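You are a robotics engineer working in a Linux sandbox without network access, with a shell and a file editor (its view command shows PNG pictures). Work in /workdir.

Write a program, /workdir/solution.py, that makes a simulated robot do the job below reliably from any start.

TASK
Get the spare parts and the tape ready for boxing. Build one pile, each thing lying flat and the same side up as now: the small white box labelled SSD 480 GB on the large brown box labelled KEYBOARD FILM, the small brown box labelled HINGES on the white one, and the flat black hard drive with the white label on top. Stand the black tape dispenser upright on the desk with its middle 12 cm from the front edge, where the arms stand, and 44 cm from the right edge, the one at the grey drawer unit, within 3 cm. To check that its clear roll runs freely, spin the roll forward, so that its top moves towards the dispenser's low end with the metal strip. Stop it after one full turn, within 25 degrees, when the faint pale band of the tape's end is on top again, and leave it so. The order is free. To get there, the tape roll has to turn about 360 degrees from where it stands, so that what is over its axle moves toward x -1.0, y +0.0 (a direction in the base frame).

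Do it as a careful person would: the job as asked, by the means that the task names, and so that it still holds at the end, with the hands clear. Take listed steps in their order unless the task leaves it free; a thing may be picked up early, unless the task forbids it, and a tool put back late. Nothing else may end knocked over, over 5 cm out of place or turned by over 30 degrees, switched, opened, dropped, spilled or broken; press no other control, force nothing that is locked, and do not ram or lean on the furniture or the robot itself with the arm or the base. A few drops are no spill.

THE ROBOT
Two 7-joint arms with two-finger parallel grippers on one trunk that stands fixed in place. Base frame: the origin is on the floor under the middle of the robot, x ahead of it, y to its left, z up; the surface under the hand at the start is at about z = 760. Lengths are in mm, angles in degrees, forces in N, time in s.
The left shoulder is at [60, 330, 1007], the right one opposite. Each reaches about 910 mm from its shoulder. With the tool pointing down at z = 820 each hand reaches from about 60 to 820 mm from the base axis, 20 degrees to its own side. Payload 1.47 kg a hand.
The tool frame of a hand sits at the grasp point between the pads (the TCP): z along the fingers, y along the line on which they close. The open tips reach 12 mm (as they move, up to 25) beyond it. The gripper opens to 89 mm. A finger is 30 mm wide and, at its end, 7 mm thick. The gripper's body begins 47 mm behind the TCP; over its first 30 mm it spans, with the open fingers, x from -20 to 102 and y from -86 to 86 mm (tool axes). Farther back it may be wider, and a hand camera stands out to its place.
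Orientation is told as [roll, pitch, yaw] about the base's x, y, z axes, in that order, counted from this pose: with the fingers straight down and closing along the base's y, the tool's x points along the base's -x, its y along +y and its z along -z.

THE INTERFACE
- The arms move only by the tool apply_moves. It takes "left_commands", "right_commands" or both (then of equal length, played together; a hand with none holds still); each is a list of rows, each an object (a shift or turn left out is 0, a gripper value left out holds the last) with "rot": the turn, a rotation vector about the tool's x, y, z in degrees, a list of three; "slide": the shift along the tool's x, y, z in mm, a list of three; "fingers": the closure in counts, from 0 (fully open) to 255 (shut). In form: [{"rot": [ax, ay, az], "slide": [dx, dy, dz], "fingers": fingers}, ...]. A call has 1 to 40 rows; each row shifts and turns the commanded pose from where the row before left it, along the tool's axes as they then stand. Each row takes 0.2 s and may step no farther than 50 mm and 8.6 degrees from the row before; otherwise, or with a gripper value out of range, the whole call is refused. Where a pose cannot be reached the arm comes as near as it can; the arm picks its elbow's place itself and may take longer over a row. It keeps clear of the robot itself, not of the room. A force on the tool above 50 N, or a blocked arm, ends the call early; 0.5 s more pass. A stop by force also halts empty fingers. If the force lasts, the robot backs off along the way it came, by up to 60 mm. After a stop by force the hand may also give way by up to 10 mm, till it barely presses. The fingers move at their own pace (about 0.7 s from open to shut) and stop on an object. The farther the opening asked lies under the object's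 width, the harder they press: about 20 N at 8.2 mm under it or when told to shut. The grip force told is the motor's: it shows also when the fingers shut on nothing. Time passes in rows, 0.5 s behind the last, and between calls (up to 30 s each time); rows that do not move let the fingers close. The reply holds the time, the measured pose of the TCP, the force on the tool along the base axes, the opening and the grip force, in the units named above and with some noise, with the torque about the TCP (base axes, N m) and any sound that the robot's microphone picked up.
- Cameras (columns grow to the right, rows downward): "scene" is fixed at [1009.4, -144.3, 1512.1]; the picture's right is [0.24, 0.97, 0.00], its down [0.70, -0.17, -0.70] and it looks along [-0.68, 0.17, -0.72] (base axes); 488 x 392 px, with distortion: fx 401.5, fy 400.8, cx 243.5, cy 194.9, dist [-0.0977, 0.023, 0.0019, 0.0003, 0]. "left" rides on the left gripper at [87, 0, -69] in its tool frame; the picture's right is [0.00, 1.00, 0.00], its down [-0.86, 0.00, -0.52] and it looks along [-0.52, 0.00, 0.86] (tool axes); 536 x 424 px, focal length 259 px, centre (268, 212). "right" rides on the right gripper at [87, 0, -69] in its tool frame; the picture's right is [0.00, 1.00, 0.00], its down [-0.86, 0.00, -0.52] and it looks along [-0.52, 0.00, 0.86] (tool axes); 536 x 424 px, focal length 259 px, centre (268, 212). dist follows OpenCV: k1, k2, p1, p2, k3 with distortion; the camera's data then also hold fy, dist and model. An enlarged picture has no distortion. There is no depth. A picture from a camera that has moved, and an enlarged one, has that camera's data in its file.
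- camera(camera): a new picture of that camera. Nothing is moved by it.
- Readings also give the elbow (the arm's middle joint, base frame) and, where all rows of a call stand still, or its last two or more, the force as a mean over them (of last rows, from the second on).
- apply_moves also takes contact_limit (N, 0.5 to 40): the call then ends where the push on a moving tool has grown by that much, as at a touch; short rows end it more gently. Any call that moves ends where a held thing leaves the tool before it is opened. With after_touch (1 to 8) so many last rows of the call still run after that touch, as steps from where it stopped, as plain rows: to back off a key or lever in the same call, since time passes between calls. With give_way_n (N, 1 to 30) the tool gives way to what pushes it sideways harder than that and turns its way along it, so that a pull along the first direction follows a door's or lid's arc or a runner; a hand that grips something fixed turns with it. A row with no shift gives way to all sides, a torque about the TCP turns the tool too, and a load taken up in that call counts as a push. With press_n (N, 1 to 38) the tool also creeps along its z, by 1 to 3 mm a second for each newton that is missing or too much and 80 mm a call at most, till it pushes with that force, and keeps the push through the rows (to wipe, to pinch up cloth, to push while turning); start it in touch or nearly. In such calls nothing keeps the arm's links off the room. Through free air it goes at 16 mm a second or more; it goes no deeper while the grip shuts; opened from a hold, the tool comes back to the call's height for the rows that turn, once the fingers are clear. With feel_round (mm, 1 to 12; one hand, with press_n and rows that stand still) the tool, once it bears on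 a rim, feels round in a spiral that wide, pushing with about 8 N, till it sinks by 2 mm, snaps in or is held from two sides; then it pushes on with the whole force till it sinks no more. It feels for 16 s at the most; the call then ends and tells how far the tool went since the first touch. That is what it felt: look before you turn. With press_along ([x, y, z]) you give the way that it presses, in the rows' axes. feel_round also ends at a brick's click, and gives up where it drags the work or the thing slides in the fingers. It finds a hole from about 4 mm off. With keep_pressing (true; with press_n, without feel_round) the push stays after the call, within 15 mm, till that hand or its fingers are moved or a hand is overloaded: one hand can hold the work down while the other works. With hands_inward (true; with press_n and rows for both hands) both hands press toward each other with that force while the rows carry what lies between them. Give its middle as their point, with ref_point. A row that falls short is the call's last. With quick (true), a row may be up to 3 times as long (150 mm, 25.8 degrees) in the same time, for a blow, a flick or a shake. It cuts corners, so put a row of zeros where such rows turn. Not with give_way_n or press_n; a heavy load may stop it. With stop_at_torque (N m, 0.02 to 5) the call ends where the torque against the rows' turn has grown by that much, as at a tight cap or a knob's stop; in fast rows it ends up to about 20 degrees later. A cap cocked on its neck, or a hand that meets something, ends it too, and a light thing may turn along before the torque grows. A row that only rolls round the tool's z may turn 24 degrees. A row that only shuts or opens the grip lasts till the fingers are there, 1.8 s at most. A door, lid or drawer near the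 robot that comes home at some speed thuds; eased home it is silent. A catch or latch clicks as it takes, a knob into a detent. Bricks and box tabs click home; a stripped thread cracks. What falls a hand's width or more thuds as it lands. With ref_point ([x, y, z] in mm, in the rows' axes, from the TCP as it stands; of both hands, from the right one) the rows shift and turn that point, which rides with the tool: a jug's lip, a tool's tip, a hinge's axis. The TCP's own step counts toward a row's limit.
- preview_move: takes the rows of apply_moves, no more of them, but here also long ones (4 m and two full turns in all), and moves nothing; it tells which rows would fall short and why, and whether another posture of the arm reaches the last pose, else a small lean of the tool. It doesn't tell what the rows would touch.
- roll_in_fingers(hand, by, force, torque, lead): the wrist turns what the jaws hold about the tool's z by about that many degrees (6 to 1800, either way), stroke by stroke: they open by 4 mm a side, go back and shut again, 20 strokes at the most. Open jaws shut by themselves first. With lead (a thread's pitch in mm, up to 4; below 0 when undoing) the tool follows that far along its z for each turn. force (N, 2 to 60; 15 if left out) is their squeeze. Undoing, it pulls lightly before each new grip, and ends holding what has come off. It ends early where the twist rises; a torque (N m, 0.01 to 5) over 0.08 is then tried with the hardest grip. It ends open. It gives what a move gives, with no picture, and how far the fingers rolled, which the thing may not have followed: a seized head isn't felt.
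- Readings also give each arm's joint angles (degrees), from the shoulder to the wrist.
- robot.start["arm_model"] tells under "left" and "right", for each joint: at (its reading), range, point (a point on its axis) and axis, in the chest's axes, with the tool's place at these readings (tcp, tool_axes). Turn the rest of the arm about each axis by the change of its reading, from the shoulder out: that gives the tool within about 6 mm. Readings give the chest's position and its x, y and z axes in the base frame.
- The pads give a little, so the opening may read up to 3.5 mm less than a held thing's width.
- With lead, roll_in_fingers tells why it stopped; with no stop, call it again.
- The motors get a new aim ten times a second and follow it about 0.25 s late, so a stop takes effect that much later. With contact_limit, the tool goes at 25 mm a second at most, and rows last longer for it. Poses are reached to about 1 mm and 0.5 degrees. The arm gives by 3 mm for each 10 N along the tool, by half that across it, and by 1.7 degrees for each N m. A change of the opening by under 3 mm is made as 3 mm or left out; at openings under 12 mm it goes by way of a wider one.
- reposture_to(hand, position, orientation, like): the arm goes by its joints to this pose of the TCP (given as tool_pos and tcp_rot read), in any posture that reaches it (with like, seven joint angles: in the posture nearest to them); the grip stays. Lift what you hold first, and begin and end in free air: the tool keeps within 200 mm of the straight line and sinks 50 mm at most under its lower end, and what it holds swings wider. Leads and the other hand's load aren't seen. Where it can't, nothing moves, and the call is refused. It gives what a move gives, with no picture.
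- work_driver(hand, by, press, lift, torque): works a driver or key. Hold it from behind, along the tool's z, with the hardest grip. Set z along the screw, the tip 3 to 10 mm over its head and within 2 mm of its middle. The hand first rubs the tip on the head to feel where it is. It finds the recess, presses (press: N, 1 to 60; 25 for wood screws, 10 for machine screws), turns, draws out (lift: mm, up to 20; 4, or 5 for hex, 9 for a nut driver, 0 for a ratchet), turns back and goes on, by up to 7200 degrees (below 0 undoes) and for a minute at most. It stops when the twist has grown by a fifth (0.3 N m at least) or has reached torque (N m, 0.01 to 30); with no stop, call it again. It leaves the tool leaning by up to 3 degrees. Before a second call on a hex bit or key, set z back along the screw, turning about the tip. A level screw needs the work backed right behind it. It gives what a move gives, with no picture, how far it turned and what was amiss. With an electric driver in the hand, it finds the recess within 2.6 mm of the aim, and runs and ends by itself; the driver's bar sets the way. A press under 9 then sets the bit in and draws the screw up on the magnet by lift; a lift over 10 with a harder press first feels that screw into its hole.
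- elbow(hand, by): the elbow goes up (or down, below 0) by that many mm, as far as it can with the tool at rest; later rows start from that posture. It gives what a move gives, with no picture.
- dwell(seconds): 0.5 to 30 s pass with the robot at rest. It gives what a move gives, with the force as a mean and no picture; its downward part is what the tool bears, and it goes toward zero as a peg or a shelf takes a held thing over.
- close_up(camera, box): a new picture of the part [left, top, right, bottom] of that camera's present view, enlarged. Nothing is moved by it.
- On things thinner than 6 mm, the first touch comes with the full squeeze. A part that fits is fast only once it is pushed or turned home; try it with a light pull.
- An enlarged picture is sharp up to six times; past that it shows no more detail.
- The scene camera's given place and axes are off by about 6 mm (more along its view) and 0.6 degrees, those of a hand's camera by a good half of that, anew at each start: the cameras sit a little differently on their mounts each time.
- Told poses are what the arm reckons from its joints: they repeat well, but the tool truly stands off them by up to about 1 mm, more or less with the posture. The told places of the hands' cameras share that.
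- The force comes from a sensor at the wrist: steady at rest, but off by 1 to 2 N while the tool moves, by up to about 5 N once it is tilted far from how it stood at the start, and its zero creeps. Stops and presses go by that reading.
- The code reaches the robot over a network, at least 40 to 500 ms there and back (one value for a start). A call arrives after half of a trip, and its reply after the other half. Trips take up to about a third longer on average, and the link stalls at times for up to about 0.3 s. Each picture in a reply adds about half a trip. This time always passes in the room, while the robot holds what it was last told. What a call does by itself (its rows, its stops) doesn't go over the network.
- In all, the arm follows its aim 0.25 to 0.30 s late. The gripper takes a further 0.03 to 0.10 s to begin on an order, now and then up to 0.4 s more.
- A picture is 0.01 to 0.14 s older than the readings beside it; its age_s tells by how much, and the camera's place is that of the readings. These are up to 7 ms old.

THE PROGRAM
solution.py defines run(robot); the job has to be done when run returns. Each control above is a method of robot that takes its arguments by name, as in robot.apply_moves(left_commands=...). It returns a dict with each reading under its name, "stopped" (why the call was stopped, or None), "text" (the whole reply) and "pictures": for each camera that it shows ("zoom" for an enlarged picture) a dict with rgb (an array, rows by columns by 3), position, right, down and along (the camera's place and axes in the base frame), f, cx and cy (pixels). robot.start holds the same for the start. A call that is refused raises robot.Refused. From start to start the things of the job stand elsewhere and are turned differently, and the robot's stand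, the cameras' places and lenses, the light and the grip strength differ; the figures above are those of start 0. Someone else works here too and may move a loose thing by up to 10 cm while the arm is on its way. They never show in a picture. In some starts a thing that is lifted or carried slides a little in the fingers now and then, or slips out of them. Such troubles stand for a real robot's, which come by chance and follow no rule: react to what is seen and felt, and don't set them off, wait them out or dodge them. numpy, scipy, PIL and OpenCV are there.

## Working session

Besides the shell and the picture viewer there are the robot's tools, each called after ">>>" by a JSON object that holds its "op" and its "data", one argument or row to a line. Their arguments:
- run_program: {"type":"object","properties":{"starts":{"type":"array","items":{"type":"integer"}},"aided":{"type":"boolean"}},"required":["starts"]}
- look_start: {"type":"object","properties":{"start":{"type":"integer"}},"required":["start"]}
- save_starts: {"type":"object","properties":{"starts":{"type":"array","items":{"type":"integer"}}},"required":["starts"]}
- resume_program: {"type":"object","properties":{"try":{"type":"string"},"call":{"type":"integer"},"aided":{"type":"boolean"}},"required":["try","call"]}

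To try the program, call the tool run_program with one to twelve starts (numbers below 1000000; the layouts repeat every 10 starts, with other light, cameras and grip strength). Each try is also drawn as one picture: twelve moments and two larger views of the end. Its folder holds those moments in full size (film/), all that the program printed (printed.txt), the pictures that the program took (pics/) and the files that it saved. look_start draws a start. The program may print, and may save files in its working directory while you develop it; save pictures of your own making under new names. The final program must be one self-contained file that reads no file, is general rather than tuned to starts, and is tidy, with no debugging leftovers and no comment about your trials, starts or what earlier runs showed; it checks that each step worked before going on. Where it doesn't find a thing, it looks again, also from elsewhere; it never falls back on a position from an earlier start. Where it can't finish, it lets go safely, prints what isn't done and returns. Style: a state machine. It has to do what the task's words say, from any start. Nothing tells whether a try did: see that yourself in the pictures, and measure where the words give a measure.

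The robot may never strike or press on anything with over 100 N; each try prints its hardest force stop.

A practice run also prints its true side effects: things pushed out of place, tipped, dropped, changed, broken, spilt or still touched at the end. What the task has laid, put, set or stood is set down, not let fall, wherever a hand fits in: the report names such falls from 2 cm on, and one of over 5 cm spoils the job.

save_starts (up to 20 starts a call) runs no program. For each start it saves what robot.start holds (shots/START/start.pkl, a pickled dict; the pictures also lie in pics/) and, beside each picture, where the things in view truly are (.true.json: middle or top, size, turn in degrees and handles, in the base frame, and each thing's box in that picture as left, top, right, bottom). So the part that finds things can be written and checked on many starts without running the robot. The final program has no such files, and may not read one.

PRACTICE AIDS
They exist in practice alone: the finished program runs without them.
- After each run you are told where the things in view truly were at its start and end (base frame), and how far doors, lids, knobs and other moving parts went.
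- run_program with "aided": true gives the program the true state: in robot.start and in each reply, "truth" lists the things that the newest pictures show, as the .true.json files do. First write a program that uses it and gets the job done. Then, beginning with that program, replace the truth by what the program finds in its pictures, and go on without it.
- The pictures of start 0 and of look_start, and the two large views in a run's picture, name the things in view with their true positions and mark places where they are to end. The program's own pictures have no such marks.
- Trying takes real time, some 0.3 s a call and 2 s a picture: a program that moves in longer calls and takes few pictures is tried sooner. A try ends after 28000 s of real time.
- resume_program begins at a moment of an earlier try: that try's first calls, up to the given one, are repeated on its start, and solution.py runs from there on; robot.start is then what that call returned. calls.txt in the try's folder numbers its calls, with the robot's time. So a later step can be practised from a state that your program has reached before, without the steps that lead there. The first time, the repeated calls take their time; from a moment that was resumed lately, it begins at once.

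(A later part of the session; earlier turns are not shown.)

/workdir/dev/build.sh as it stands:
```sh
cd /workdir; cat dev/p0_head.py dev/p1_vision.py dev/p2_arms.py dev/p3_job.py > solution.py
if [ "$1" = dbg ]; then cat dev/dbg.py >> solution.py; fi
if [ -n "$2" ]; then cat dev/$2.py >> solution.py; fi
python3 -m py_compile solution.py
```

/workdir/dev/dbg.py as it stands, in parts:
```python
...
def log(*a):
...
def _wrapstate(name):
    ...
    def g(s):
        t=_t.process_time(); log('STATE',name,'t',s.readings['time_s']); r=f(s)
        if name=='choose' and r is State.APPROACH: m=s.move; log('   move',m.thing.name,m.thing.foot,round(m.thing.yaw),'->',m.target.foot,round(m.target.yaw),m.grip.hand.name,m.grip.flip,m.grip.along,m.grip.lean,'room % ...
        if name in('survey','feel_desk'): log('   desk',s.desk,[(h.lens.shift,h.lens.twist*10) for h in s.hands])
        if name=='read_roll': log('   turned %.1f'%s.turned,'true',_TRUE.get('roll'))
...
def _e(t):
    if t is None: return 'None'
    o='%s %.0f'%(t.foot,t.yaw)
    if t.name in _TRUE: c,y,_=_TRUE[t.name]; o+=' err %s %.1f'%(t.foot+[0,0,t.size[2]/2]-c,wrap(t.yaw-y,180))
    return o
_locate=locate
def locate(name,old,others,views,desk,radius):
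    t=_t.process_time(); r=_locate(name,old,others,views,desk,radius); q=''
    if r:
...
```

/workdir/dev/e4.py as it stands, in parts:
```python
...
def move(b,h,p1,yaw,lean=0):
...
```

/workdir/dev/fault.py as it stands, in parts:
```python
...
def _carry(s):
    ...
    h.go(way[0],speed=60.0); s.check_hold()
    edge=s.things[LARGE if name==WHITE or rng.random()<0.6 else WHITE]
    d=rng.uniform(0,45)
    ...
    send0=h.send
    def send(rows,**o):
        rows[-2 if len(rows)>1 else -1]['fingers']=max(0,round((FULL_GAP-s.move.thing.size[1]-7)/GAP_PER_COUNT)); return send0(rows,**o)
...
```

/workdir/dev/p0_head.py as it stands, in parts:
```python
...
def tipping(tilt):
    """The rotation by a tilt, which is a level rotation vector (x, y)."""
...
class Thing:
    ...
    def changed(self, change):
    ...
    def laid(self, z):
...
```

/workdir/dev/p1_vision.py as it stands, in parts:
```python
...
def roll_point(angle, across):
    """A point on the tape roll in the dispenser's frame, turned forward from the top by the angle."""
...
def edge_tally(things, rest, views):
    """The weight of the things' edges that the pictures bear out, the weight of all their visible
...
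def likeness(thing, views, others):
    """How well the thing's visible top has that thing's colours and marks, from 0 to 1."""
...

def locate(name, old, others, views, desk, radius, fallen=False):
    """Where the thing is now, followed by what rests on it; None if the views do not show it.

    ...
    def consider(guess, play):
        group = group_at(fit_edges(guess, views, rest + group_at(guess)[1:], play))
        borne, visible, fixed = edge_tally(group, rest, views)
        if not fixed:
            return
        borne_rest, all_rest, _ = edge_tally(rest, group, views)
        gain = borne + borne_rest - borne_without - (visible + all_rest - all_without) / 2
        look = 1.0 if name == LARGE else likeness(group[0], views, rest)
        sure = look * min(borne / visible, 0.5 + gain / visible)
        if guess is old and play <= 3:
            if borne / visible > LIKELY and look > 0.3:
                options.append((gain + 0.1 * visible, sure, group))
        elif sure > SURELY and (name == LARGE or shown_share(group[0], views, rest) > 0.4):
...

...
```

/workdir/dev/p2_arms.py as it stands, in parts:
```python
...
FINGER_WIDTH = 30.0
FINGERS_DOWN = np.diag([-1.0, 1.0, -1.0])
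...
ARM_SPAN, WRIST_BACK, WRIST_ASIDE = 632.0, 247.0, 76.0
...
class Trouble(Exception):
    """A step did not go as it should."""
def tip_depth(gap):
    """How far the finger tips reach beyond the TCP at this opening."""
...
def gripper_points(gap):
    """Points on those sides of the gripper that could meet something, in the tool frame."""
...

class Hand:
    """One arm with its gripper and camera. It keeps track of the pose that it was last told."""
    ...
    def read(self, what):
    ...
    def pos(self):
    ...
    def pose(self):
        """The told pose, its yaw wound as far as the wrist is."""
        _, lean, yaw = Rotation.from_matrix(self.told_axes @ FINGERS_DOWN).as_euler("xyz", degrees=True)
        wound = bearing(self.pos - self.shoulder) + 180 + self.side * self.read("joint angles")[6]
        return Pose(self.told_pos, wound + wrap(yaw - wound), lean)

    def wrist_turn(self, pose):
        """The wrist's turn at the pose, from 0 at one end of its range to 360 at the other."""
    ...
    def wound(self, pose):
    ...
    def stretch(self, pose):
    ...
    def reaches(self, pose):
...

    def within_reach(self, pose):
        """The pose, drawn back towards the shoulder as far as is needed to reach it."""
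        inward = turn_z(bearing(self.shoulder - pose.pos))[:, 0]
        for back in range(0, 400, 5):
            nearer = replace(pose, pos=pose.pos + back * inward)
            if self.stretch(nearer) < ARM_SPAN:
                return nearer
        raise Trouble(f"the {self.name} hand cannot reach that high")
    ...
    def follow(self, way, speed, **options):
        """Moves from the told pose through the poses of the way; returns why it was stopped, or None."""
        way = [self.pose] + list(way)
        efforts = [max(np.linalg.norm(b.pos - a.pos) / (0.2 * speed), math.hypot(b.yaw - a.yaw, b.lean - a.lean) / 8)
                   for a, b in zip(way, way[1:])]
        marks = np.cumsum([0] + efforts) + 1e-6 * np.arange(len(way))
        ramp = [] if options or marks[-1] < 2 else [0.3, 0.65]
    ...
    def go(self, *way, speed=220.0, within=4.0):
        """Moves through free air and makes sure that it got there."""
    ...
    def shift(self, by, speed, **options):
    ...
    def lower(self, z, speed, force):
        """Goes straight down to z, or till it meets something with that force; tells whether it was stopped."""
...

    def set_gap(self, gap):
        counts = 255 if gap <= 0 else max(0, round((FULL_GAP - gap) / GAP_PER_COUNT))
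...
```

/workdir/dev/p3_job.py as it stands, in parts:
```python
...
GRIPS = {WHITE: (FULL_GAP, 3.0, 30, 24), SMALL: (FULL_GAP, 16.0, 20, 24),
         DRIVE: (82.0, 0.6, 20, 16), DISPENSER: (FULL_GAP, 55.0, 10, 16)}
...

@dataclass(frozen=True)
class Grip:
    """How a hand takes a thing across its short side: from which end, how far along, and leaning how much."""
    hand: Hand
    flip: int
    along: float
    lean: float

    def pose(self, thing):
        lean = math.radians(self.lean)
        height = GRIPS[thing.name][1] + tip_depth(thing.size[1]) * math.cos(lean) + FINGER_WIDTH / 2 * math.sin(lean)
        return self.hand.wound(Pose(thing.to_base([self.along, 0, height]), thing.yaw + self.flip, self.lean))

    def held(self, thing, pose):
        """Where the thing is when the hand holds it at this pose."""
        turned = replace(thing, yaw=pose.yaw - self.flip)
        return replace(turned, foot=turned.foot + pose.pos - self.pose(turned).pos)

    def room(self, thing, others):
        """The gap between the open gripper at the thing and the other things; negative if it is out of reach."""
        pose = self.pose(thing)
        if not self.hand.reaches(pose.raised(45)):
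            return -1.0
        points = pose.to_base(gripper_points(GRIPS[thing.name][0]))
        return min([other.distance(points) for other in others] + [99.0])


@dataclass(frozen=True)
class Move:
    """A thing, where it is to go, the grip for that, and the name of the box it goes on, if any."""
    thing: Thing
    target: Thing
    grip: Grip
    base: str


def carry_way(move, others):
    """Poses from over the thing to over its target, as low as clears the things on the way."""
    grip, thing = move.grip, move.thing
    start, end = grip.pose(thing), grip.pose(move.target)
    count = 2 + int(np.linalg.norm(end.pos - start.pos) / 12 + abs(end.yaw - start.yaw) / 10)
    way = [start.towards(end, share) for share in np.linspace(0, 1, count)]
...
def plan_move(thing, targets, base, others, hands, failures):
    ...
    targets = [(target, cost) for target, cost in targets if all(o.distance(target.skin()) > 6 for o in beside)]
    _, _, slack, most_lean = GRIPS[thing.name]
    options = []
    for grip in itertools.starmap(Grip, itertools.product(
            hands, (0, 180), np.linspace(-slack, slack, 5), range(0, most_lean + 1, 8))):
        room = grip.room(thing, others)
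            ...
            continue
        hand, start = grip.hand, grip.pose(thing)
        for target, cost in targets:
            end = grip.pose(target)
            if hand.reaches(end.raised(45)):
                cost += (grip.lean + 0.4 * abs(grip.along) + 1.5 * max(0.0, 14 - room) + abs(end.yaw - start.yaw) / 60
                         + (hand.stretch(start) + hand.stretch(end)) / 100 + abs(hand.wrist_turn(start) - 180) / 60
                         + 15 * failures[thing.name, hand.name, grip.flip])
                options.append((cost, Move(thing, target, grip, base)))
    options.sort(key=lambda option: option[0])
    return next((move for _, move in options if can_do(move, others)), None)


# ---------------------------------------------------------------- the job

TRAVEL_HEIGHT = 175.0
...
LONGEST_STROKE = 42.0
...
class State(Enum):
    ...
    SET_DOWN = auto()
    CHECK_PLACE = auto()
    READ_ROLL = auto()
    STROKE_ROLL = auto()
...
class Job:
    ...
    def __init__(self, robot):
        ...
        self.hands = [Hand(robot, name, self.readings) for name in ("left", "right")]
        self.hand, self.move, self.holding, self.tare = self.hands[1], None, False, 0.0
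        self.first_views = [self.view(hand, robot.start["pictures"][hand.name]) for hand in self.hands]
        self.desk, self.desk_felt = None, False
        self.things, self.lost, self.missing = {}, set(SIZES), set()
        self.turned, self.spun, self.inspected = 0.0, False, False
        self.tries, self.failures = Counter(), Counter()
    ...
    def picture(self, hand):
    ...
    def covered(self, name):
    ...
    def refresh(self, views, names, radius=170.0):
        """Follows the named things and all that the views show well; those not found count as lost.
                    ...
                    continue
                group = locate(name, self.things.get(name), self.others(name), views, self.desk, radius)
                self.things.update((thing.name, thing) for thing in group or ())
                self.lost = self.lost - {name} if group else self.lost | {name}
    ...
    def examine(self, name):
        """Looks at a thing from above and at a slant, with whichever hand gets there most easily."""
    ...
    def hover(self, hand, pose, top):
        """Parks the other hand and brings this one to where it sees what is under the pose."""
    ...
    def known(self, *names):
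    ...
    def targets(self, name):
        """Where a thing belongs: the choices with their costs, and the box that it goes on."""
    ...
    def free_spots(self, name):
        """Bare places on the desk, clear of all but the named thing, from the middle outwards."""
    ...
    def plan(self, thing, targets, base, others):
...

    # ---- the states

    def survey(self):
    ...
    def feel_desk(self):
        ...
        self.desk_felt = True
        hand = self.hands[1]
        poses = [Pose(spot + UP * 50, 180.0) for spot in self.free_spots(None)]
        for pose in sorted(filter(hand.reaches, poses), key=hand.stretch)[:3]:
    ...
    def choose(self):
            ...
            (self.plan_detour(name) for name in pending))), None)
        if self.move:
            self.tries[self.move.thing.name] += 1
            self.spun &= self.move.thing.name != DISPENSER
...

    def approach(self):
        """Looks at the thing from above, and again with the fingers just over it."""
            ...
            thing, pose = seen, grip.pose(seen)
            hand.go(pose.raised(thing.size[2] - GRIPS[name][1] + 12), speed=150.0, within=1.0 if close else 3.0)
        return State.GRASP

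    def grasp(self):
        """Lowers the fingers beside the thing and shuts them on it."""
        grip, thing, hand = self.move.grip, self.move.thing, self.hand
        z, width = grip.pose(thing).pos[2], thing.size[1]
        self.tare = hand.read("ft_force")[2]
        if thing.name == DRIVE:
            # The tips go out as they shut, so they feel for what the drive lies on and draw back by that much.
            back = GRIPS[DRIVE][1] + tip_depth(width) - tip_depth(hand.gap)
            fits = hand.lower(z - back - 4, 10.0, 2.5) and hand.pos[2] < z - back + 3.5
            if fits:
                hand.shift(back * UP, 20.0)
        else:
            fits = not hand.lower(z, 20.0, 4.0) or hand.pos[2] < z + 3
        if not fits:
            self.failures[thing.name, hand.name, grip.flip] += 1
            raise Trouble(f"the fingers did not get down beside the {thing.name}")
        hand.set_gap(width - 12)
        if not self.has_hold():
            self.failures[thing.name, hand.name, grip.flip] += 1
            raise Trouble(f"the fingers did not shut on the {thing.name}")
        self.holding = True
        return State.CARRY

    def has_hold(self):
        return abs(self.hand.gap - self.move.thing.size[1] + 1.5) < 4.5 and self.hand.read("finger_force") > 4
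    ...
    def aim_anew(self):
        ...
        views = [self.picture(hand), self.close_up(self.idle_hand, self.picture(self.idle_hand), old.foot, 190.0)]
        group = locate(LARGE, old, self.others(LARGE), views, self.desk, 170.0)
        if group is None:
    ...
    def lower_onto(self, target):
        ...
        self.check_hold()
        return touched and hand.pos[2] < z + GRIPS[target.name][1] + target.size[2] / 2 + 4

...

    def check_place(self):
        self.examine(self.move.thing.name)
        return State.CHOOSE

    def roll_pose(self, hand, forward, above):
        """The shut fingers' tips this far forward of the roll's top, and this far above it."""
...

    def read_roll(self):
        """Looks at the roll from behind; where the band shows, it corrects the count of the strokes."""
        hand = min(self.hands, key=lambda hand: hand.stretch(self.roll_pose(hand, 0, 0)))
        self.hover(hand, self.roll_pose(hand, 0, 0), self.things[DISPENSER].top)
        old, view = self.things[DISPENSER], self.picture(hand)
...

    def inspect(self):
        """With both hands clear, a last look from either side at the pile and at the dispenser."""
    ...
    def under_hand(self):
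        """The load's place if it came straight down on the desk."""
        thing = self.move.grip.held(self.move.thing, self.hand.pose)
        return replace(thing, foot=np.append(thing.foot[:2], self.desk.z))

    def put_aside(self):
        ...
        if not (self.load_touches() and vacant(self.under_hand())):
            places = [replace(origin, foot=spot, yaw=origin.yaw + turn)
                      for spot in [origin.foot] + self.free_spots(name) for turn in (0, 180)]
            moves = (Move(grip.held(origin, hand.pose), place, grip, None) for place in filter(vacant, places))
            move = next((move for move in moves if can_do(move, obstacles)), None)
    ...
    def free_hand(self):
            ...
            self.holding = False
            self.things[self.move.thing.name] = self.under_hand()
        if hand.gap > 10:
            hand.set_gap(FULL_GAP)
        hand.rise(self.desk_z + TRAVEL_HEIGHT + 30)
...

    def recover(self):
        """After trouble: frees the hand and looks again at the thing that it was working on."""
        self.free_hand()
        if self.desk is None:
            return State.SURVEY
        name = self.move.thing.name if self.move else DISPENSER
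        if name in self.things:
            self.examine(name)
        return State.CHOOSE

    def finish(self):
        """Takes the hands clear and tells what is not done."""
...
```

```bash
cd /workdir; python3 - <<'E'
def sub(s,a,b):
    assert s.count(a)==1,(s.count(a),a); return s.replace(a,b)
def between(s,a,b): return s[s.index(a):s.index(b)]
p='dev/p1_vision.py'; s=open(p).read()
s=sub(s,'''        borne, visible, fixed = edge_tally(group, rest, views)
        if not fixed:
            return
''','''        borne, visible, fixed = edge_tally(group, rest, views)
        if not fixed or hardly_tipped(group[0], rest, desk):
            return
''')
s=sub(s,'''        look = 1.0 if name == LARGE else likeness(group[0], views, rest)
''','''        look = 1.0 if name == LARGE else likeness(group[0], views, rest)
        if not guess.flat:
            # A sloping top catches the light differently, so its colour counts for little.
            look = 0.8 + 0.2 * look
''')
s=sub(s,'''def locate(name''','''def hardly_tipped(thing, others, desk):
    """Whether a tumbled pose is as good as flat on the desk or on a box."""
    levels = [desk.z] + [other.top for other in others if thing.laid(other.top).rests_on(other)]
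    return 0 < math.hypot(*thing.tilt) < 8 and any(abs(thing.foot[2] - level) < 8 for level in levels)


def locate(name''')
s=sub(s,"def locate(name, old, others, views, desk, radius, fallen=False):","def locate(name, old, others, views, desk, radius=170.0, fallen=False):")
open(p,'w').write(s)

p='dev/p2_arms.py'; s=open(p).read()
s=s.replace(between(s,'@dataclass(frozen=True)\nclass Pose','class Hand:'),'''@dataclass(frozen=True)
class Pose:
    """A pose of the TCP. The camera looks towards the bearing yaw; lean lifts the camera's side.

    For a tumbled thing the whole pose has that thing's tilt, and so has its way up.
    """
    pos: np.ndarray
    yaw: float
    lean: float = 0.0
    tilt: tuple = (0.0, 0.0)

    @property
    def axes(self):
        return tipping(self.tilt) @ turn_z(self.yaw) @ tipping((0.0, self.lean)) @ FINGERS_DOWN

    @property
    def up(self):
        return tipping(self.tilt)[:, 2]

    def to_base(self, points):
        return points @ self.axes.T + self.pos

    def shifted(self, by):
        return replace(self, pos=self.pos + by)

    def raised(self, by):
        return self.shifted(by * self.up)

    def at_height(self, z):
        return self.raised((z - self.pos[2]) / self.up[2])

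    def towards(self, other, share):
        def mix(here, there):
            return here + share * np.subtract(there, here)

        return Pose(mix(self.pos, other.pos), mix(self.yaw, other.yaw), mix(self.lean, other.lean),
                    tuple(mix(self.tilt, other.tilt)))

    def turn_to(self, other):
        """An upper bound of the angle turned on the way to the other pose."""
        return math.hypot(other.yaw - self.yaw, other.lean - self.lean) + math.dist(self.tilt, other.tilt)


''')
s=sub(s,'''        _, lean, yaw = Rotation.from_matrix(self.told_axes @ FINGERS_DOWN).as_euler("xyz", degrees=True)
''','''        yaw, roll, lean = Rotation.from_matrix(self.told_axes @ FINGERS_DOWN).as_euler("ZXY", degrees=True)
        tilt = turn_z(yaw)[:2, 0] * (roll if abs(roll) > 2 else 0.0)
''')
s=sub(s,"wound + wrap(yaw - wound), lean)","wound + wrap(yaw - wound), lean, tuple(tilt))")
s=s.replace(between(s,'    def within_reach','    def send'),'''    def within_reach(self, pose):
        """The pose, drawn back towards the shoulder as far as is needed to reach it."""
        inward = turn_z(bearing(self.shoulder - pose.pos))[:, 0]
        nearer = (pose.shifted(back * inward) for back in range(0, 600, 5))
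        return next((near for near in nearer if self.stretch(near) < ARM_SPAN), pose)

''')
s=sub(s,'''        efforts = [max(np.linalg.norm(b.pos - a.pos) / (0.2 * speed), math.hypot(b.yaw - a.yaw, b.lean - a.lean) / 8)
                   for a, b in zip(way, way[1:])]
''','''        efforts = [max(math.dist(a.pos, b.pos) / (0.2 * speed), a.turn_to(b) / 8) for a, b in zip(way, way[1:])]
''')
s=sub(s,'''        pose = self.pose
        return self.follow([replace(pose, pos=pose.pos + by)], speed, **options)
''','''        return self.follow([self.pose.shifted(by)], speed, **options)
''')
s=sub(s,'''    def set_gap(self, gap):''','''    def stroke(self, start, way, force):
        """Sets the shut finger tips down at the start and draws them along the way; returns how far they went."""
        if self.gap > 2:
            self.set_gap(0)
        self.go(start.raised(10), speed=150.0, within=1.5)
        if not self.lower(start.pos[2] - 6, 8.0, 2.0) or self.pos[2] > start.pos[2] + 6:
            raise Trouble("the finger tips met nothing at the height expected")
        before = self.pos
        self.shift(way, 18.0, press_n=force)
        moved = self.pos - before
        self.shift(20 * UP, 40.0)
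        return moved

    def set_gap(self, gap):''')
open(p,'w').write(s)

p='dev/p3_job.py'; s=open(p).read()
s=s.replace(between(s,'@dataclass(frozen=True)\nclass Grip','@dataclass(frozen=True)\nclass Move'),'''@dataclass(frozen=True)
class Grip:
    """How a hand takes a thing across its short side: from which end, how far along, how high, leaning how much."""
    hand: Hand
    flip: int
    along: float
    tips: float
    lean: float

    def pose(self, thing):
        lean = math.radians(self.lean)
        height = self.tips + tip_depth(thing.size[1]) * math.cos(lean) + FINGER_WIDTH / 2 * math.sin(lean)
        return self.hand.wound(Pose(thing.to_base([self.along, 0, height]), thing.yaw + self.flip, self.lean, thing.tilt))

    def held(self, thing, pose):
        """Where the thing is when the hand holds it at this pose."""
        turned = replace(thing, yaw=pose.yaw - self.flip, tilt=pose.tilt)
        return replace(turned, foot=turned.foot + pose.pos - self.pose(turned).pos)

    def room(self, thing, others):
        """The gap between the open gripper at the thing and what is around; negative if it is out of reach."""
        pose = self.pose(thing)
        if not self.hand.reaches(pose.raised(45)):
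            return -1.0
        points = pose.to_base(gripper_points(GRIPS[thing.name][0]))
        over_ground = 99.0 if thing.flat else points[:, 2].min() - thing.corners()[:, 2].min()
        return min([other.distance(points) for other in others] + [over_ground])


''')
s=sub(s,'''def carry_way(move, others):''','''@dataclass(frozen=True)
class Drag:
    """A thing that is to be drawn over the desk: by which hand, from which pose, and along which way."""
    thing: Thing
    hand: Hand
    start: Pose
    way: np.ndarray


def carry_way(move, others):''')
s=sub(s,"int(np.linalg.norm(end.pos - start.pos) / 12 + abs(end.yaw - start.yaw) / 10)","int(math.dist(start.pos, end.pos) / 12 + start.turn_to(end) / 10)")
s=sub(s,'''    _, _, slack, most_lean = GRIPS[thing.name]
''','''    _, tips, slack, most_lean = GRIPS[thing.name]
    heights = [tips] if thing.flat else [tips + more for more in (-2, 4, 9) if tips + more < thing.size[2] - 6]
''')
s=sub(s,"np.linspace(-slack, slack, 5), range(0, most_lean + 1, 8))):","np.linspace(-slack, slack, 5), heights, range(0, most_lean + 1, 8))):")
s=sub(s,'''        hand, start = grip.hand, grip.pose(thing)
        for target, cost in targets:
            end = grip.pose(target)
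            if hand.reaches(end.raised(45)):
                cost += (grip.lean + 0.4 * abs(grip.along) + 1.5 * max(0.0, 14 - room) + abs(end.yaw - start.yaw) / 60
                         + (hand.stretch(start) + hand.stretch(end)) / 100 + abs(hand.wrist_turn(start) - 180) / 60
                         + 15 * failures[thing.name, hand.name, grip.flip])
                options.append((cost, Move(thing, target, grip, base)))
''','''        hand, start = grip.hand, grip.pose(thing)
        slant = math.degrees(math.acos(min(1.0, -start.axes[2, 2])))
        awkwardness = (slant + 0.4 * abs(grip.along) + grip.tips + 1.5 * max(0.0, 14 - room) + hand.stretch(start) / 100
                       + abs(hand.wrist_turn(start) - 180) / 60 + 15 * failures[thing.name, hand.name, grip.flip])
        for target, cost in targets:
            end = grip.pose(target)
            if hand.reaches(end.raised(45)):
                cost += awkwardness + abs(end.yaw - start.yaw) / 60 + hand.stretch(end) / 100
                options.append((cost, Move(thing, target, grip, base)))
''')
s=sub(s,'''# ---------------------------------------------------------------- the job
''','''def drags(thing, others, hands):
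    """The ways in which finger tips on a flat thing's top can draw it clear of the others, the shortest first."""
    def gaps(way):
        return np.array([other.distance(thing.skin() + way + 2 * UP) for other in others] + [99.0])

    least = np.minimum(gaps(np.zeros(3)), 6) - 1
    starts = [(hand, Pose(thing.to_base(UP * (thing.size[2] + tip_depth(0))), yaw))
              for hand in hands for yaw in range(0, 360, 30)]
    starts.sort(key=lambda start: start[0].stretch(start[1]) + abs(start[0].wrist_turn(start[1]) - 180))
    for length in (30, 50, 70):
        ways = [length * turn_z(heading)[:, 0] for heading in range(0, 360, 30)]
        for way in sorted(ways, key=lambda way: -gaps(way).min()):
            if not all((gaps(share * way) > least).all() for share in (0.25, 0.5, 0.75, 1)):
                continue
            for hand, start in starts:
                ends = (start, start.shifted(way))
                points = np.vstack([pose.to_base(gripper_points(0)) for pose in ends])
                if all(hand.reaches(pose.raised(45)) for pose in ends) and all(o.distance(points) > 8 for o in others):
                    yield Drag(thing, hand, start, way)
                    break


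# ---------------------------------------------------------------- the job
''')
s=sub(s,"    CHECK_PLACE = auto()\n","    DRAG_CLEAR = auto()\n    CHECK_PLACE = auto()\n")
s=sub(s,'''        self.hand, self.move, self.holding, self.tare = self.hands[1], None, False, 0.0
''','''        self.hand, self.holding, self.tare = self.hands[1], False, 0.0
        self.move, self.drag, self.subject = None, None, None
''')
s=sub(s,"        self.things, self.lost, self.missing = {}, set(SIZES), set()\n","        self.things, self.lost, self.missing, self.fallen = {}, set(SIZES), set(), set()\n")
s=sub(s,'''self.others(name), views, self.desk, radius)
                self.things''','''self.others(name), views, self.desk, radius,
                               name in self.fallen)
                self.things''')
s=sub(s,"views, self.desk, 170.0)","views, self.desk)")
s=sub(s,'''    # ---- the states
''','''    def plan_drag(self, name):
        """A drag after which a thing that lies too close to another can be gripped."""
        thing, others = self.things[name], self.others(name)
        if name == DISPENSER or not thing.flat or thing.foot[2] > self.desk.z + 3 or self.covered(name):
            return None
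        for drag in drags(thing, others, self.hands):
            moved = replace(thing, foot=thing.foot + drag.way)
            if self.desk.to_own(moved.foot)[0] > 50 and self.plan(moved, *self.targets(name), others):
                return drag
        return None

    # ---- the states
''')
s=s.replace(between(s,'''        if self.move:
            self.tries[self.move''','    def approach'),'''        self.drag = None if self.move else next(filter(None, map(self.plan_drag, pending)), None)
        if self.move or self.drag:
            self.subject, self.inspected = (self.move or self.drag).thing.name, False
            self.tries[self.subject] += 1
            self.spun &= self.subject != DISPENSER
            return State.APPROACH if self.move else State.DRAG_CLEAR
        if self.known(DISPENSER) and not self.spun:
            self.subject, self.inspected = DISPENSER, False
            return State.READ_ROLL
        return State.FINISH if self.inspected else State.INSPECT

''')
s=sub(s,"pose.raised(thing.size[2] - GRIPS[name][1] + 12)","pose.raised(thing.size[2] - grip.tips + 12)")
s=s.replace(between(s,'    def grasp(self):','    def has_hold'),'''    def grasp(self):
        """Lowers the fingers beside the thing and shuts them on it."""
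        grip, thing, hand = self.move.grip, self.move.thing, self.hand
        pose, width = grip.pose(thing), thing.size[1]
        self.tare = hand.read("ft_force")[2]
        if thing.name == DRIVE and thing.flat:
            # The tips go out as they shut, so they feel for what the drive lies on and draw back by that much.
            back = grip.tips + tip_depth(width) - tip_depth(hand.gap)
            fits = hand.lower(pose.pos[2] - back - 4, 10.0, 2.5) and hand.pos[2] < pose.pos[2] - back + 3.5
            if fits:
                hand.shift(back * UP, 20.0)
        else:
            hand.shift(pose.pos - hand.told_pos, 20.0, contact_limit=4.0)
            fits = (hand.pos - pose.pos) @ pose.up < 3
        if not fits:
            raise Trouble(f"the fingers did not get down beside the {thing.name}")
        hand.set_gap(width - 12)
        if not self.has_hold():
            raise Trouble(f"the fingers did not shut on the {thing.name}")
        self.holding = True
        self.fallen.discard(thing.name)
        return State.CARRY

''')
s=sub(s,"hand.pos[2] < z + GRIPS[target.name][1] + target.size[2] / 2 + 4","hand.pos[2] < z + target.size[2] - self.move.grip.tips + 2")
s=sub(s,'''    def check_place(self):
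        self.examine(self.move.thing.name)
        return State.CHOOSE
''','''    def drag_clear(self):
        """Draws a thing away from its neighbour with the finger tips on its top."""
        drag, name = self.drag, self.subject
        self.hover(drag.hand, drag.start, drag.thing.top)
        if not self.refresh([self.picture(drag.hand)], [name]) or self.things[name].apart(drag.thing) > 8:
            return State.CHOOSE
        moved = drag.hand.stroke(drag.start, drag.way, 5.0)
        self.things[name] = drag.thing.changed([moved[0], moved[1]])
        return State.CHECK_PLACE

    def check_place(self):
        """Looks where the thing last worked on really is."""
        name, self.subject = self.subject, None
        self.examine(name)
        return State.CHOOSE
''')
s=s.replace(between(s,'''        hand = self.hand
        angle = float(np.clip''','    def inspect'),'''        length = math.radians(np.clip(360 - self.turned, -LONGEST_STROKE, LONGEST_STROKE)) * ROLL_RADIUS
        forward = -self.things[DISPENSER].axes[:, 0]
        moved = self.hand.stroke(self.over_roll().shifted(-length / 2 * forward), length * forward, 3.0)
        self.turned += math.degrees(moved @ forward / ROLL_RADIUS)
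        return State.READ_ROLL

''')
s=s.replace(between(s,'    def roll_pose','    def read_roll'),'''    def over_roll(self):
        """The pose in which the shut fingers' tips touch the top of the roll."""
        thing = self.things[DISPENSER]
        return Pose(thing.to_base(roll_point(0, 0)) + tip_depth(0) * UP, thing.yaw + 180)

''')
s=sub(s,"hand.stretch(self.roll_pose(hand, 0, 0)))","hand.stretch(self.over_roll()))")
s=sub(s,"self.hover(hand, self.roll_pose(hand, 0, 0), ","self.hover(hand, self.over_roll(), ")
s=sub(s,'''        thing = self.move.grip.held(self.move.thing, self.hand.pose)
        return replace(thing, foot=np.append(thing.foot[:2], self.desk.z))
''','''        return self.move.grip.held(self.move.thing, self.hand.pose).laid(self.desk.z)
''')
s=sub(s,'''            places = [replace(origin, foot=spot, yaw=origin.yaw + turn)
                      for spot in [origin.foot] + self.free_spots(name) for turn in (0, 180)]
''','''            spots = [origin.foot] * origin.flat + self.free_spots(name)
            places = [Thing(name, spot, origin.yaw + turn) for spot in spots for turn in (0, 180)]
''')
s=sub(s,'''            self.things[self.move.thing.name] = self.under_hand()
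''','''            self.things[self.move.thing.name] = self.under_hand()
            self.lost.add(self.move.thing.name)
''')
s=s.replace(between(s,'    def recover','    def finish'),'''    def recover(self):
        """After trouble: frees the hand, so that the thing last worked on can be looked at again."""
        self.free_hand()
        if self.subject is None:
            return State.CHOOSE if self.desk else State.SURVEY
        if self.move:
            self.failures[self.subject, self.hand.name, self.move.grip.flip] += 1
            self.fallen.add(self.subject)
        return State.CHECK_PLACE

''')
open(p,'w').write(s)

p='dev/dbg.py'; s=open(p).read()
s=sub(s,"def locate(name,old,others,views,desk,radius):\n    t=_t.process_time(); r=_locate(name,old,others,views,desk,radius)","def locate(name,old,others,views,desk,*a):\n    t=_t.process_time(); r=_locate(name,old,others,views,desk,*a)")
s=sub(s,"o='%s %.0f'%(t.foot,t.yaw)","o='%s %.0f'%(t.foot,t.yaw)+('' if t.flat else ' TILT %s'%np.round(t.tilt))")
s=sub(s,"t.foot+[0,0,t.size[2]/2]-c","t.to_base([0,0,t.size[2]/2])-c")
s=sub(s,"m.grip.along,m.grip.lean,","m.grip.along,m.grip.tips,m.grip.lean,")
s=sub(s,"        if name in('survey'","        if name=='choose' and r is State.DRAG_CLEAR: log('   drag',s.drag.thing.name,s.drag.way,s.drag.hand.name,s.drag.start.yaw,'cpu %.1f'%(_t.process_time()-t))\n        if name in('survey'")
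open(p,'w').write(s)
E
sed -i 's/    edge=s.things\[LARGE if name==WHITE or rng.random()<0.6 else WHITE\]/    edge=s.things[LARGE]/' dev/fault.py
sh dev/build.sh dbg fault; python3 -m pyflakes solution.py 2>/dev/null | head; grep -n "def lower_onto" -A12 dev/p3_job.py
```

```text
527:    def lower_onto(self, target):
528-        """Lowers the held thing till it rests; tells whether it does so at the height expected."""
529-        hand, z = self.hand, self.move.grip.pose(target).pos[2]
530-        touched = hand.lower(z + 8, 25.0, 3.0) or hand.lower(z - 6, 8.0, 3.0)
531-        if touched and self.has_hold() and hand.pos[2] > z + 3:
532-            # A thing that hangs askew in the fingers touches early, and is eased flat.
533-            hand.lower(z, 8.0, 9.0)
534-        self.check_hold()
535-        return touched and hand.pos[2] < z + target.size[2] - self.move.grip.tips + 2
536-
537-    def let_go(self, target):
538-        hand = self.hand
539-        hand.set_gap(GRIPS[target.name][0])
```

>>> {"op": "run_program", "data": {
  "starts": [60,61,62,63,64,65,66,67],
  "aided": true
}}

```text
start 60: the program ran to its end; ended at 509 s after 272 calls; force stops 0; side effects: spares tipped; picture: runs/012_start60/film.png
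truly, at the start (base frame, mm): tape roll middle [598.0, -176.0, 828.0], turned to -0.0 degrees (shut 0.0, open 360.0); spares box middle [431.0, 209.0, 771.0], turned -176.0 degrees; spares box middle [443.0, -1.0, 782.0], turned -170.0 degrees; spares box middle [499.0, 322.0, 780.0], turned 166.0 degrees; hard drive middle [423.0, -326.0, 764.0], turned 79.0 degrees; tape dispenser middle [586.0, -176.0, 810.0], turned -90.0 degrees; bare desk edge top [475.0, -40.0, 760.0], turned -90.0 degrees; old toothbrush middle [760.0, -193.0, 773.0], turned 37.0 degrees
truly, at the end (base frame, mm): tape roll middle [483.0, -297.0, 828.0], turned to 359.9 degrees (shut 0.0, open 360.0); spares box middle [443.0, -1.0, 816.0], turned -170.0 degrees; spares box middle [443.0, -2.0, 782.0], turned -170.0 degrees; spares box middle [460.0, 136.0, 797.0], turned -176.0 degrees; hard drive middle [443.0, -487.0, 764.0], turned 90.0 degrees; tape dispenser middle [471.0, -297.0, 810.0], turned -90.0 degrees; bare desk edge top [475.0, -40.0, 760.0], turned -90.0 degrees; laptop fan middle [699.0, -448.0, 772.0], turned to -0.0 degrees (shut 0.0, open 360.0); opened laptop middle [717.0, -543.0, 769.0], turned -100.0 degrees; microfibre cloth middle [718.0, 518.0, 763.0], its own corners [[629.0, 600.0, 763.0], [636.0, 434.0, 763.0], [802.0, 438.0, 763.0], [796.0, 604.0, 763.0]], 100% lying open
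truly, parts that move: tape roll turns from 0 (shut) to 360 (open) degrees: -0 at the start, -0.5 to 359.9 on the way, 359.9 at the end; laptop fan turns from 0 (shut) to 360 (open) degrees: -0 at the start, -0 to -0 on the way, -0 at the end; laptop lid turns from 0 (shut) to 130 (open) degrees: 108.5 at the start, 108.5 to 108.5 on the way, 108.5 at the end; top tower drawer slides from 0 (shut) to 95 (open) mm: 0 at the start, 0 to 0 on the way, 0 at the end; fourth tower drawer slides from 0 (shut) to 95 (open) mm: 0 at the start, 0 to 0 on the way, 0 at the end
CARRY: injected slip
CARRY: injected slip
Not done: the HINGES box is not on the SSD box; the hard drive is not on the HINGES box.

start 61: the program ran to its end; ended at 455 s after 251 calls; force stops 0; side effects: spares tipped; spares was dropped, not set down; picture: runs/012_start61/film.png
truly, at the start (base frame, mm): tape roll middle [577.0, -178.0, 828.0], turned to -0.0 degrees (shut 0.0, open 360.0); spares box middle [534.0, 331.0, 771.0], turned -159.0 degrees; spares box middle [593.0, -30.0, 782.0], turned 10.0 degrees; spares box middle [402.0, 328.0, 780.0], turned -74.0 degrees; hard drive middle [393.0, -190.0, 764.0], turned -120.0 degrees; tape dispenser middle [565.0, -178.0, 810.0], turned -90.0 degrees; bare desk edge top [475.0, -40.0, 760.0], turned -90.0 degrees; opened laptop middle [717.0, -543.0, 769.0], turned -100.0 degrees; laptop fan middle [699.0, -448.0, 772.0], turned to -0.0 degrees (shut 0.0, open 360.0); laptop lid middle [839.0, -565.0, 866.0], turned to 108.5 degrees (shut 0.0, open 130.0)
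truly, at the end (base frame, mm): tape roll middle [483.0, -298.0, 828.0], turned to 360.4 degrees (shut 0.0, open 360.0); spares box middle [593.0, -31.0, 816.0], turned -170.0 degrees; spares box middle [593.0, -31.0, 782.0], turned 10.0 degrees; spares box middle [564.0, 75.0, 797.0], turned -10.0 degrees; hard drive middle [393.0, -190.0, 764.0], turned -120.0 degrees; tape dispenser middle [471.0, -298.0, 810.0], turned -90.0 degrees; bare desk edge top [475.0, -40.0, 760.0], turned -90.0 degrees; laptop fan middle [699.0, -448.0, 772.0], turned to -0.0 degrees (shut 0.0, open 360.0); opened laptop middle [717.0, -543.0, 769.0], turned -100.0 degrees; microfibre cloth middle [718.0, 518.0, 763.0], its own corners [[629.0, 600.0, 763.0], [636.0, 434.0, 763.0], [802.0, 438.0, 763.0], [796.0, 604.0, 763.0]], 100% lying open
truly, parts that move: tape roll turns from 0 (shut) to 360 (open) degrees: -0 at the start, -0.9 to 360.4 on the way, 360.4 at the end; laptop fan turns from 0 (shut) to 360 (open) degrees: -0 at the start, -0 to -0 on the way, -0 at the end; laptop lid turns from 0 (shut) to 130 (open) degrees: 108.5 at the start, 108.5 to 108.5 on the way, 108.5 at the end; top tower drawer slides from 0 (shut) to 95 (open) mm: 0 at the start, 0 to 0 on the way, 0 at the end; fourth tower drawer slides from 0 (shut) to 95 (open) mm: 0 at the start, 0 to 0 on the way, 0 at the end; second tower drawer slides from 0 (shut) to 95 (open) mm: 56 at the start, 56 to 56 on the way, 56 at the end; third tower drawer slides from 0 (shut) to 95 (open) mm: 0 at the start, 0 to 0 on the way, 0 at the end
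CARRY: injected slip
CARRY: injected slip
Not done: the HINGES box is not on the SSD box; the hard drive is not on the HINGES box.

start 62: the program ran to its end; ended at 503 s after 277 calls; force stops 0; side effects: none; picture: runs/012_start62/film.png
truly, at the start (base frame, mm): tape roll middle [616.0, -265.0, 828.0], turned to -0.0 degrees (shut 0.0, open 360.0); spares box middle [499.0, 329.0, 771.0], turned 27.0 degrees; spares box middle [584.0, -2.0, 782.0], turned -88.0 degrees; spares box middle [448.0, 82.0, 780.0], turned 111.0 degrees; hard drive middle [404.0, -213.0, 764.0], turned 47.0 degrees; tape dispenser middle [604.0, -265.0, 810.0], turned -90.0 degrees; bare desk edge top [475.0, -90.0, 760.0], turned -90.0 degrees; screw tray middle [813.0, 160.0, 776.0], turned -109.0 degrees; vibration motor middle [836.0, 114.0, 767.0], turned -177.0 degrees; coin cell middle [841.0, 222.0, 766.0], turned -90.0 degrees; yellow warning plate middle [850.0, 142.0, 765.0], turned -132.0 degrees; touchpad bracket middle [748.0, -48.0, 762.0], turned -94.0 degrees; buzzer disc middle [854.0, 116.0, 765.0], turned -91.0 degrees; microfibre cloth middle [718.0, 468.0, 763.0], its own corners [[629.0, 550.0, 763.0], [636.0, 384.0, 763.0], [802.0, 388.0, 763.0], [796.0, 554.0, 763.0]], 100% lying open; cartridge fuse middle [826.0, 356.0, 763.0], turned -101.0 degrees; cartridge fuse middle [831.0, 398.0, 763.0], turned -101.0 degrees
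truly, at the end (base frame, mm): tape roll middle [482.0, -349.0, 828.0], turned to 364.1 degrees (shut 0.0, open 360.0); spares box middle [586.0, -1.0, 816.0], turned 92.0 degrees; spares box middle [585.0, -2.0, 782.0], turned -88.0 degrees; spares box middle [586.0, 0.0, 847.0], turned 92.0 degrees; hard drive middle [586.0, 0.0, 871.0], turned 3.0 degrees; tape dispenser middle [470.0, -349.0, 810.0], turned -90.0 degrees; bare desk edge top [475.0, -90.0, 760.0], turned -90.0 degrees; laptop fan middle [699.0, -498.0, 772.0], turned to -0.0 degrees (shut 0.0, open 360.0); opened laptop middle [717.0, -593.0, 769.0], turned -100.0 degrees
truly, parts that move: tape roll turns from 0 (shut) to 360 (open) degrees: -0 at the start, -1.6 to 364.1 on the way, 364.1 at the end; laptop fan turns from 0 (shut) to 360 (open) degrees: -0 at the start, -0 to -0 on the way, -0 at the end; laptop lid turns from 0 (shut) to 130 (open) degrees: 108.5 at the start, 108.5 to 108.5 on the way, 108.5 at the end; top tower drawer slides from 0 (shut) to 95 (open) mm: 0 at the start, 0 to 0 on the way, 0 at the end; fourth tower drawer slides from 0 (shut) to 95 (open) mm: 0 at the start, 0 to 0 on the way, 0 at the end
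CARRY: injected slip
CARRY: injected slip
CARRY: injected slip
The hard drive or a thing near it is not where it was; planning anew.
The job is done.

start 63: the program ran to its end; ended at 468 s after 296 calls; force stops 0; side effects: none; picture: runs/012_start63/film.png
truly, at the start (base frame, mm): tape roll middle [616.0, -197.0, 828.0], turned to -0.0 degrees (shut 0.0, open 360.0); spares box middle [580.0, 377.0, 771.0], turned -53.0 degrees; spares box middle [597.0, 26.0, 782.0], turned 172.0 degrees; spares box middle [432.0, 144.0, 780.0], turned 98.0 degrees; hard drive middle [481.0, -191.0, 764.0], turned -15.0 degrees; tape dispenser middle [604.0, -197.0, 810.0], turned -90.0 degrees; bare desk edge top [525.0, -40.0, 760.0], turned -90.0 degrees; opened laptop middle [767.0, -543.0, 769.0], turned -100.0 degrees; laptop fan middle [749.0, -448.0, 772.0], turned to -0.0 degrees (shut 0.0, open 360.0)
truly, at the end (base frame, mm): tape roll middle [533.0, -299.0, 828.0], turned to 361.4 degrees (shut 0.0, open 360.0); spares box middle [596.0, 26.0, 816.0], turned -8.0 degrees; spares box middle [597.0, 26.0, 782.0], turned 173.0 degrees; spares box middle [598.0, 24.0, 847.0], turned -9.0 degrees; hard drive middle [595.0, 23.0, 871.0], turned 81.0 degrees; tape dispenser middle [521.0, -299.0, 810.0], turned -90.0 degrees; bare desk edge top [525.0, -40.0, 760.0], turned -90.0 degrees
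truly, parts that move: tape roll turns from 0 (shut) to 360 (open) degrees: -0 at the start, -0.7 to 361.4 on the way, 361.4 at the end; laptop fan turns from 0 (shut) to 360 (open) degrees: -0 at the start, -0 to -0 on the way, -0 at the end; laptop lid turns from 0 (shut) to 130 (open) degrees: 108.5 at the start, 108.5 to 108.5 on the way, 108.5 at the end; top tower drawer slides from 0 (shut) to 95 (open) mm: 0 at the start, 0 to 0 on the way, 0 at the end; fourth tower drawer slides from 0 (shut) to 95 (open) mm: 0 at the start, 0 to 0 on the way, 0 at the end; second tower drawer slides from 0 (shut) to 95 (open) mm: 56 at the start, 56 to 56 on the way, 56 at the end; bottom tower drawer slides from 0 (shut) to 95 (open) mm: 0 at the start, 0 to 0 on the way, 0 at the end; third tower drawer slides from 0 (shut) to 95 (open) mm: 0 at the start, 0 to 0 on the way, 0 at the end
CARRY: injected slip
CARRY: injected slip
CARRY: injected slip
The job is done.

start 64: the program ran to its end; ended at 676 s after 334 calls; force stops 0; side effects: drive was dropped, not set down; picture: runs/012_start64/film.png
truly, at the start (base frame, mm): tape roll middle [709.0, -230.0, 828.0], turned to -0.0 degrees (shut 0.0, open 360.0); spares box middle [637.0, 337.0, 771.0], turned -11.0 degrees; spares box middle [548.0, -30.0, 782.0], turned 83.0 degrees; spares box middle [588.0, 182.0, 780.0], turned 145.0 degrees; hard drive middle [537.0, -220.0, 764.0], turned 156.0 degrees; tape dispenser middle [697.0, -230.0, 810.0], turned -90.0 degrees
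truly, at the end (base frame, mm): tape roll middle [582.0, -299.0, 828.0], turned to 363.3 degrees (shut 0.0, open 360.0); spares box middle [549.0, -30.0, 816.0], turned -97.0 degrees; spares box middle [548.0, -30.0, 782.0], turned 83.0 degrees; spares box middle [550.0, -29.0, 847.0], turned 83.0 degrees; hard drive middle [459.0, -227.0, 764.0], turned 39.0 degrees; tape dispenser middle [570.0, -299.0, 810.0], turned -91.0 degrees
truly, parts that move: tape roll turns from 0 (shut) to 360 (open) degrees: -0 at the start, -0 to 363.3 on the way, 363.3 at the end; laptop fan turns from 0 (shut) to 360 (open) degrees: -0 at the start, -0 to -0 on the way, -0 at the end; laptop lid turns from 0 (shut) to 130 (open) degrees: 108.5 at the start, 108.5 to 108.5 on the way, 108.5 at the end; top tower drawer slides from 0 (shut) to 95 (open) mm: 0 at the start, 0 to 0 on the way, 0 at the end
CARRY: injected slip
CARRY: injected slip
CARRY: injected slip
STROKE_ROLL: the finger tips met nothing at the height expected
Not done: the hard drive is not on the HINGES box.

start 65: the program ran to its end; ended at 557 s after 319 calls; force stops 0; side effects: none; picture: runs/012_start65/film.png
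truly, at the start (base frame, mm): tape roll middle [710.0, -157.0, 828.0], turned to -0.0 degrees (shut 0.0, open 360.0); spares box middle [522.0, 332.0, 771.0], turned 151.0 degrees; spares box middle [693.0, 28.0, 782.0], turned 67.0 degrees; spares box middle [519.0, 77.0, 780.0], turned -133.0 degrees; hard drive middle [550.0, -199.0, 764.0], turned 165.0 degrees; tape dispenser middle [698.0, -157.0, 810.0], turned -90.0 degrees; bare desk edge top [575.0, -40.0, 760.0], turned -90.0 degrees
truly, at the end (base frame, mm): tape roll middle [583.0, -297.0, 828.0], turned to 364.7 degrees (shut 0.0, open 360.0); spares box middle [693.0, 28.0, 816.0], turned 157.0 degrees; spares box middle [693.0, 28.0, 782.0], turned 67.0 degrees; spares box middle [691.0, 28.0, 847.0], turned -24.0 degrees; hard drive middle [693.0, 29.0, 871.0], turned 65.0 degrees; tape dispenser middle [571.0, -297.0, 810.0], turned -90.0 degrees; bare desk edge top [575.0, -40.0, 760.0], turned -90.0 degrees
truly, parts that move: tape roll turns from 0 (shut) to 360 (open) degrees: -0 at the start, -0 to 364.7 on the way, 364.7 at the end; laptop fan turns from 0 (shut) to 360 (open) degrees: -0 at the start, -0 to -0 on the way, -0 at the end; laptop lid turns from 0 (shut) to 130 (open) degrees: 108.5 at the start, 108.5 to 108.5 on the way, 108.5 at the end; top tower drawer slides from 0 (shut) to 95 (open) mm: 0 at the start, 0 to 0 on the way, 0 at the end
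The SSD box or a thing near it is not where it was; planning anew.
CARRY: injected slip
The SSD box or a thing near it is not where it was; planning anew.
APPROACH: the right hand fell short of its aim
The SSD box or a thing near it is not where it was; planning anew.
CARRY: injected slip
CHECK_PLACE: the left hand fell short of its aim
CARRY: the right hand was stopped: stopped in row 9 (right hand): the held thing left the tool; the commanded pose is now the measured one
The job is done.

start 66: the program ran to its end; ended at 588 s after 350 calls; force stops 0; side effects: none; picture: runs/012_start66/film.png
truly, at the start (base frame, mm): tape roll middle [669.0, -275.0, 828.0], turned to -0.0 degrees (shut 0.0, open 360.0); spares box middle [626.0, 235.0, 771.0], turned -53.0 degrees; spares box middle [601.0, 30.0, 782.0], turned 35.0 degrees; spares box middle [465.0, 220.0, 780.0], turned 41.0 degrees; hard drive middle [468.0, -224.0, 764.0], turned 57.0 degrees; tape dispenser middle [657.0, -275.0, 810.0], turned -90.0 degrees; bare desk edge top [525.0, -90.0, 760.0], turned -90.0 degrees; old toothbrush middle [810.0, -243.0, 773.0], turned 37.0 degrees; touchpad bracket middle [798.0, -48.0, 762.0], turned -94.0 degrees; keyboard ribbon middle [868.0, -185.0, 772.0], its own corners [[818.0, -172.0, 765.0], [818.0, -196.0, 769.0], [918.0, -199.0, 770.0], [920.0, -175.0, 770.0]], 100% lying open; laptop fan middle [749.0, -498.0, 772.0], turned to -0.0 degrees (shut 0.0, open 360.0)
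truly, at the end (base frame, mm): tape roll middle [532.0, -346.0, 828.0], turned to 362.6 degrees (shut 0.0, open 360.0); spares box middle [601.0, 29.0, 816.0], turned 35.0 degrees; spares box middle [601.0, 30.0, 782.0], turned 35.0 degrees; spares box middle [601.0, 28.0, 847.0], turned 35.0 degrees; hard drive middle [601.0, 27.0, 871.0], turned 125.0 degrees; tape dispenser middle [520.0, -346.0, 810.0], turned -89.0 degrees; bare desk edge top [525.0, -90.0, 760.0], turned -90.0 degrees
truly, parts that move: tape roll turns from 0 (shut) to 360 (open) degrees: -0 at the start, -0.5 to 362.6 on the way, 362.6 at the end; laptop fan turns from 0 (shut) to 360 (open) degrees: -0 at the start, -0 to -0 on the way, -0 at the end; top tower drawer slides from 0 (shut) to 95 (open) mm: 0 at the start, 0 to 0 on the way, 0 at the end; laptop lid turns from 0 (shut) to 130 (open) degrees: 108.5 at the start, 108.5 to 108.5 on the way, 108.5 at the end; fourth tower drawer slides from 0 (shut) to 95 (open) mm: 0 at the start, 0 to 0 on the way, 0 at the end; bottom tower drawer slides from 0 (shut) to 95 (open) mm: 0 at the start, 0 to 0 on the way, 0 at the end; third tower drawer slides from 0 (shut) to 95 (open) mm: 0 at the start, 0 to 0 on the way, 0 at the end
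CARRY: injected slip
CARRY: injected slip
CARRY: the right hand was stopped: stopped in row 8 (right hand): the held thing left the tool; the commanded pose is now the measured one
The hard drive or a thing near it is not where it was; planning anew.
CARRY: the left hand was stopped: stopped in row 8 (left hand): the held thing left the tool; the commanded pose is now the measured one
CHECK_PLACE: the left hand fell short of its aim
The job is done.

start 67: the program ran to its end; ended at 523 s after 272 calls; force stops 0; side effects: drive was dropped, not set down; picture: runs/012_start67/film.png
truly, at the start (base frame, mm): tape roll middle [605.0, -186.0, 828.0], turned to -0.0 degrees (shut 0.0, open 360.0); spares box middle [515.0, 426.0, 771.0], turned 54.0 degrees; spares box middle [588.0, 119.0, 782.0], turned -19.0 degrees; spares box middle [402.0, 122.0, 780.0], turned 30.0 degrees; hard drive middle [456.0, -137.0, 764.0], turned -17.0 degrees; tape dispenser middle [593.0, -186.0, 810.0], turned -90.0 degrees; bare desk edge top [475.0, 10.0, 760.0], turned -90.0 degrees; old toothbrush middle [760.0, -143.0, 773.0], turned 37.0 degrees
truly, at the end (base frame, mm): tape roll middle [483.0, -247.0, 828.0], turned to 359.4 degrees (shut 0.0, open 360.0); spares box middle [589.0, 119.0, 816.0], turned -19.0 degrees; spares box middle [588.0, 119.0, 782.0], turned -18.0 degrees; spares box middle [587.0, 120.0, 847.0], turned 161.0 degrees; hard drive middle [552.0, 23.0, 764.0], turned -108.0 degrees; tape dispenser middle [471.0, -247.0, 810.0], turned -89.0 degrees; bare desk edge top [475.0, 10.0, 760.0], turned -90.0 degrees; opened laptop middle [717.0, -493.0, 769.0], turned -100.0 degrees; laptop fan middle [699.0, -398.0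, 772.0], turned to -0.0 degrees (shut 0.0, open 360.0)
truly, parts that move: tape roll turns from 0 (shut) to 360 (open) degrees: -0 at the start, -0 to 359.4 on the way, 359.4 at the end; laptop fan turns from 0 (shut) to 360 (open) degrees: -0 at the start, -0 to -0 on the way, -0 at the end; laptop lid turns from 0 (shut) to 130 (open) degrees: 108.5 at the start, 108.5 to 108.5 on the way, 108.5 at the end; top tower drawer slides from 0 (shut) to 95 (open) mm: 0 at the start, 0 to 0 on the way, 0 at the end; fourth tower drawer slides from 0 (shut) to 95 (open) mm: 0 at the start, 0 to 0 on the way, 0 at the end
CARRY: injected slip
The SSD box or a thing near it is not where it was; planning anew.
CARRY: injected slip
CARRY: injected slip
Not done: the hard drive is not on the HINGES box.
```

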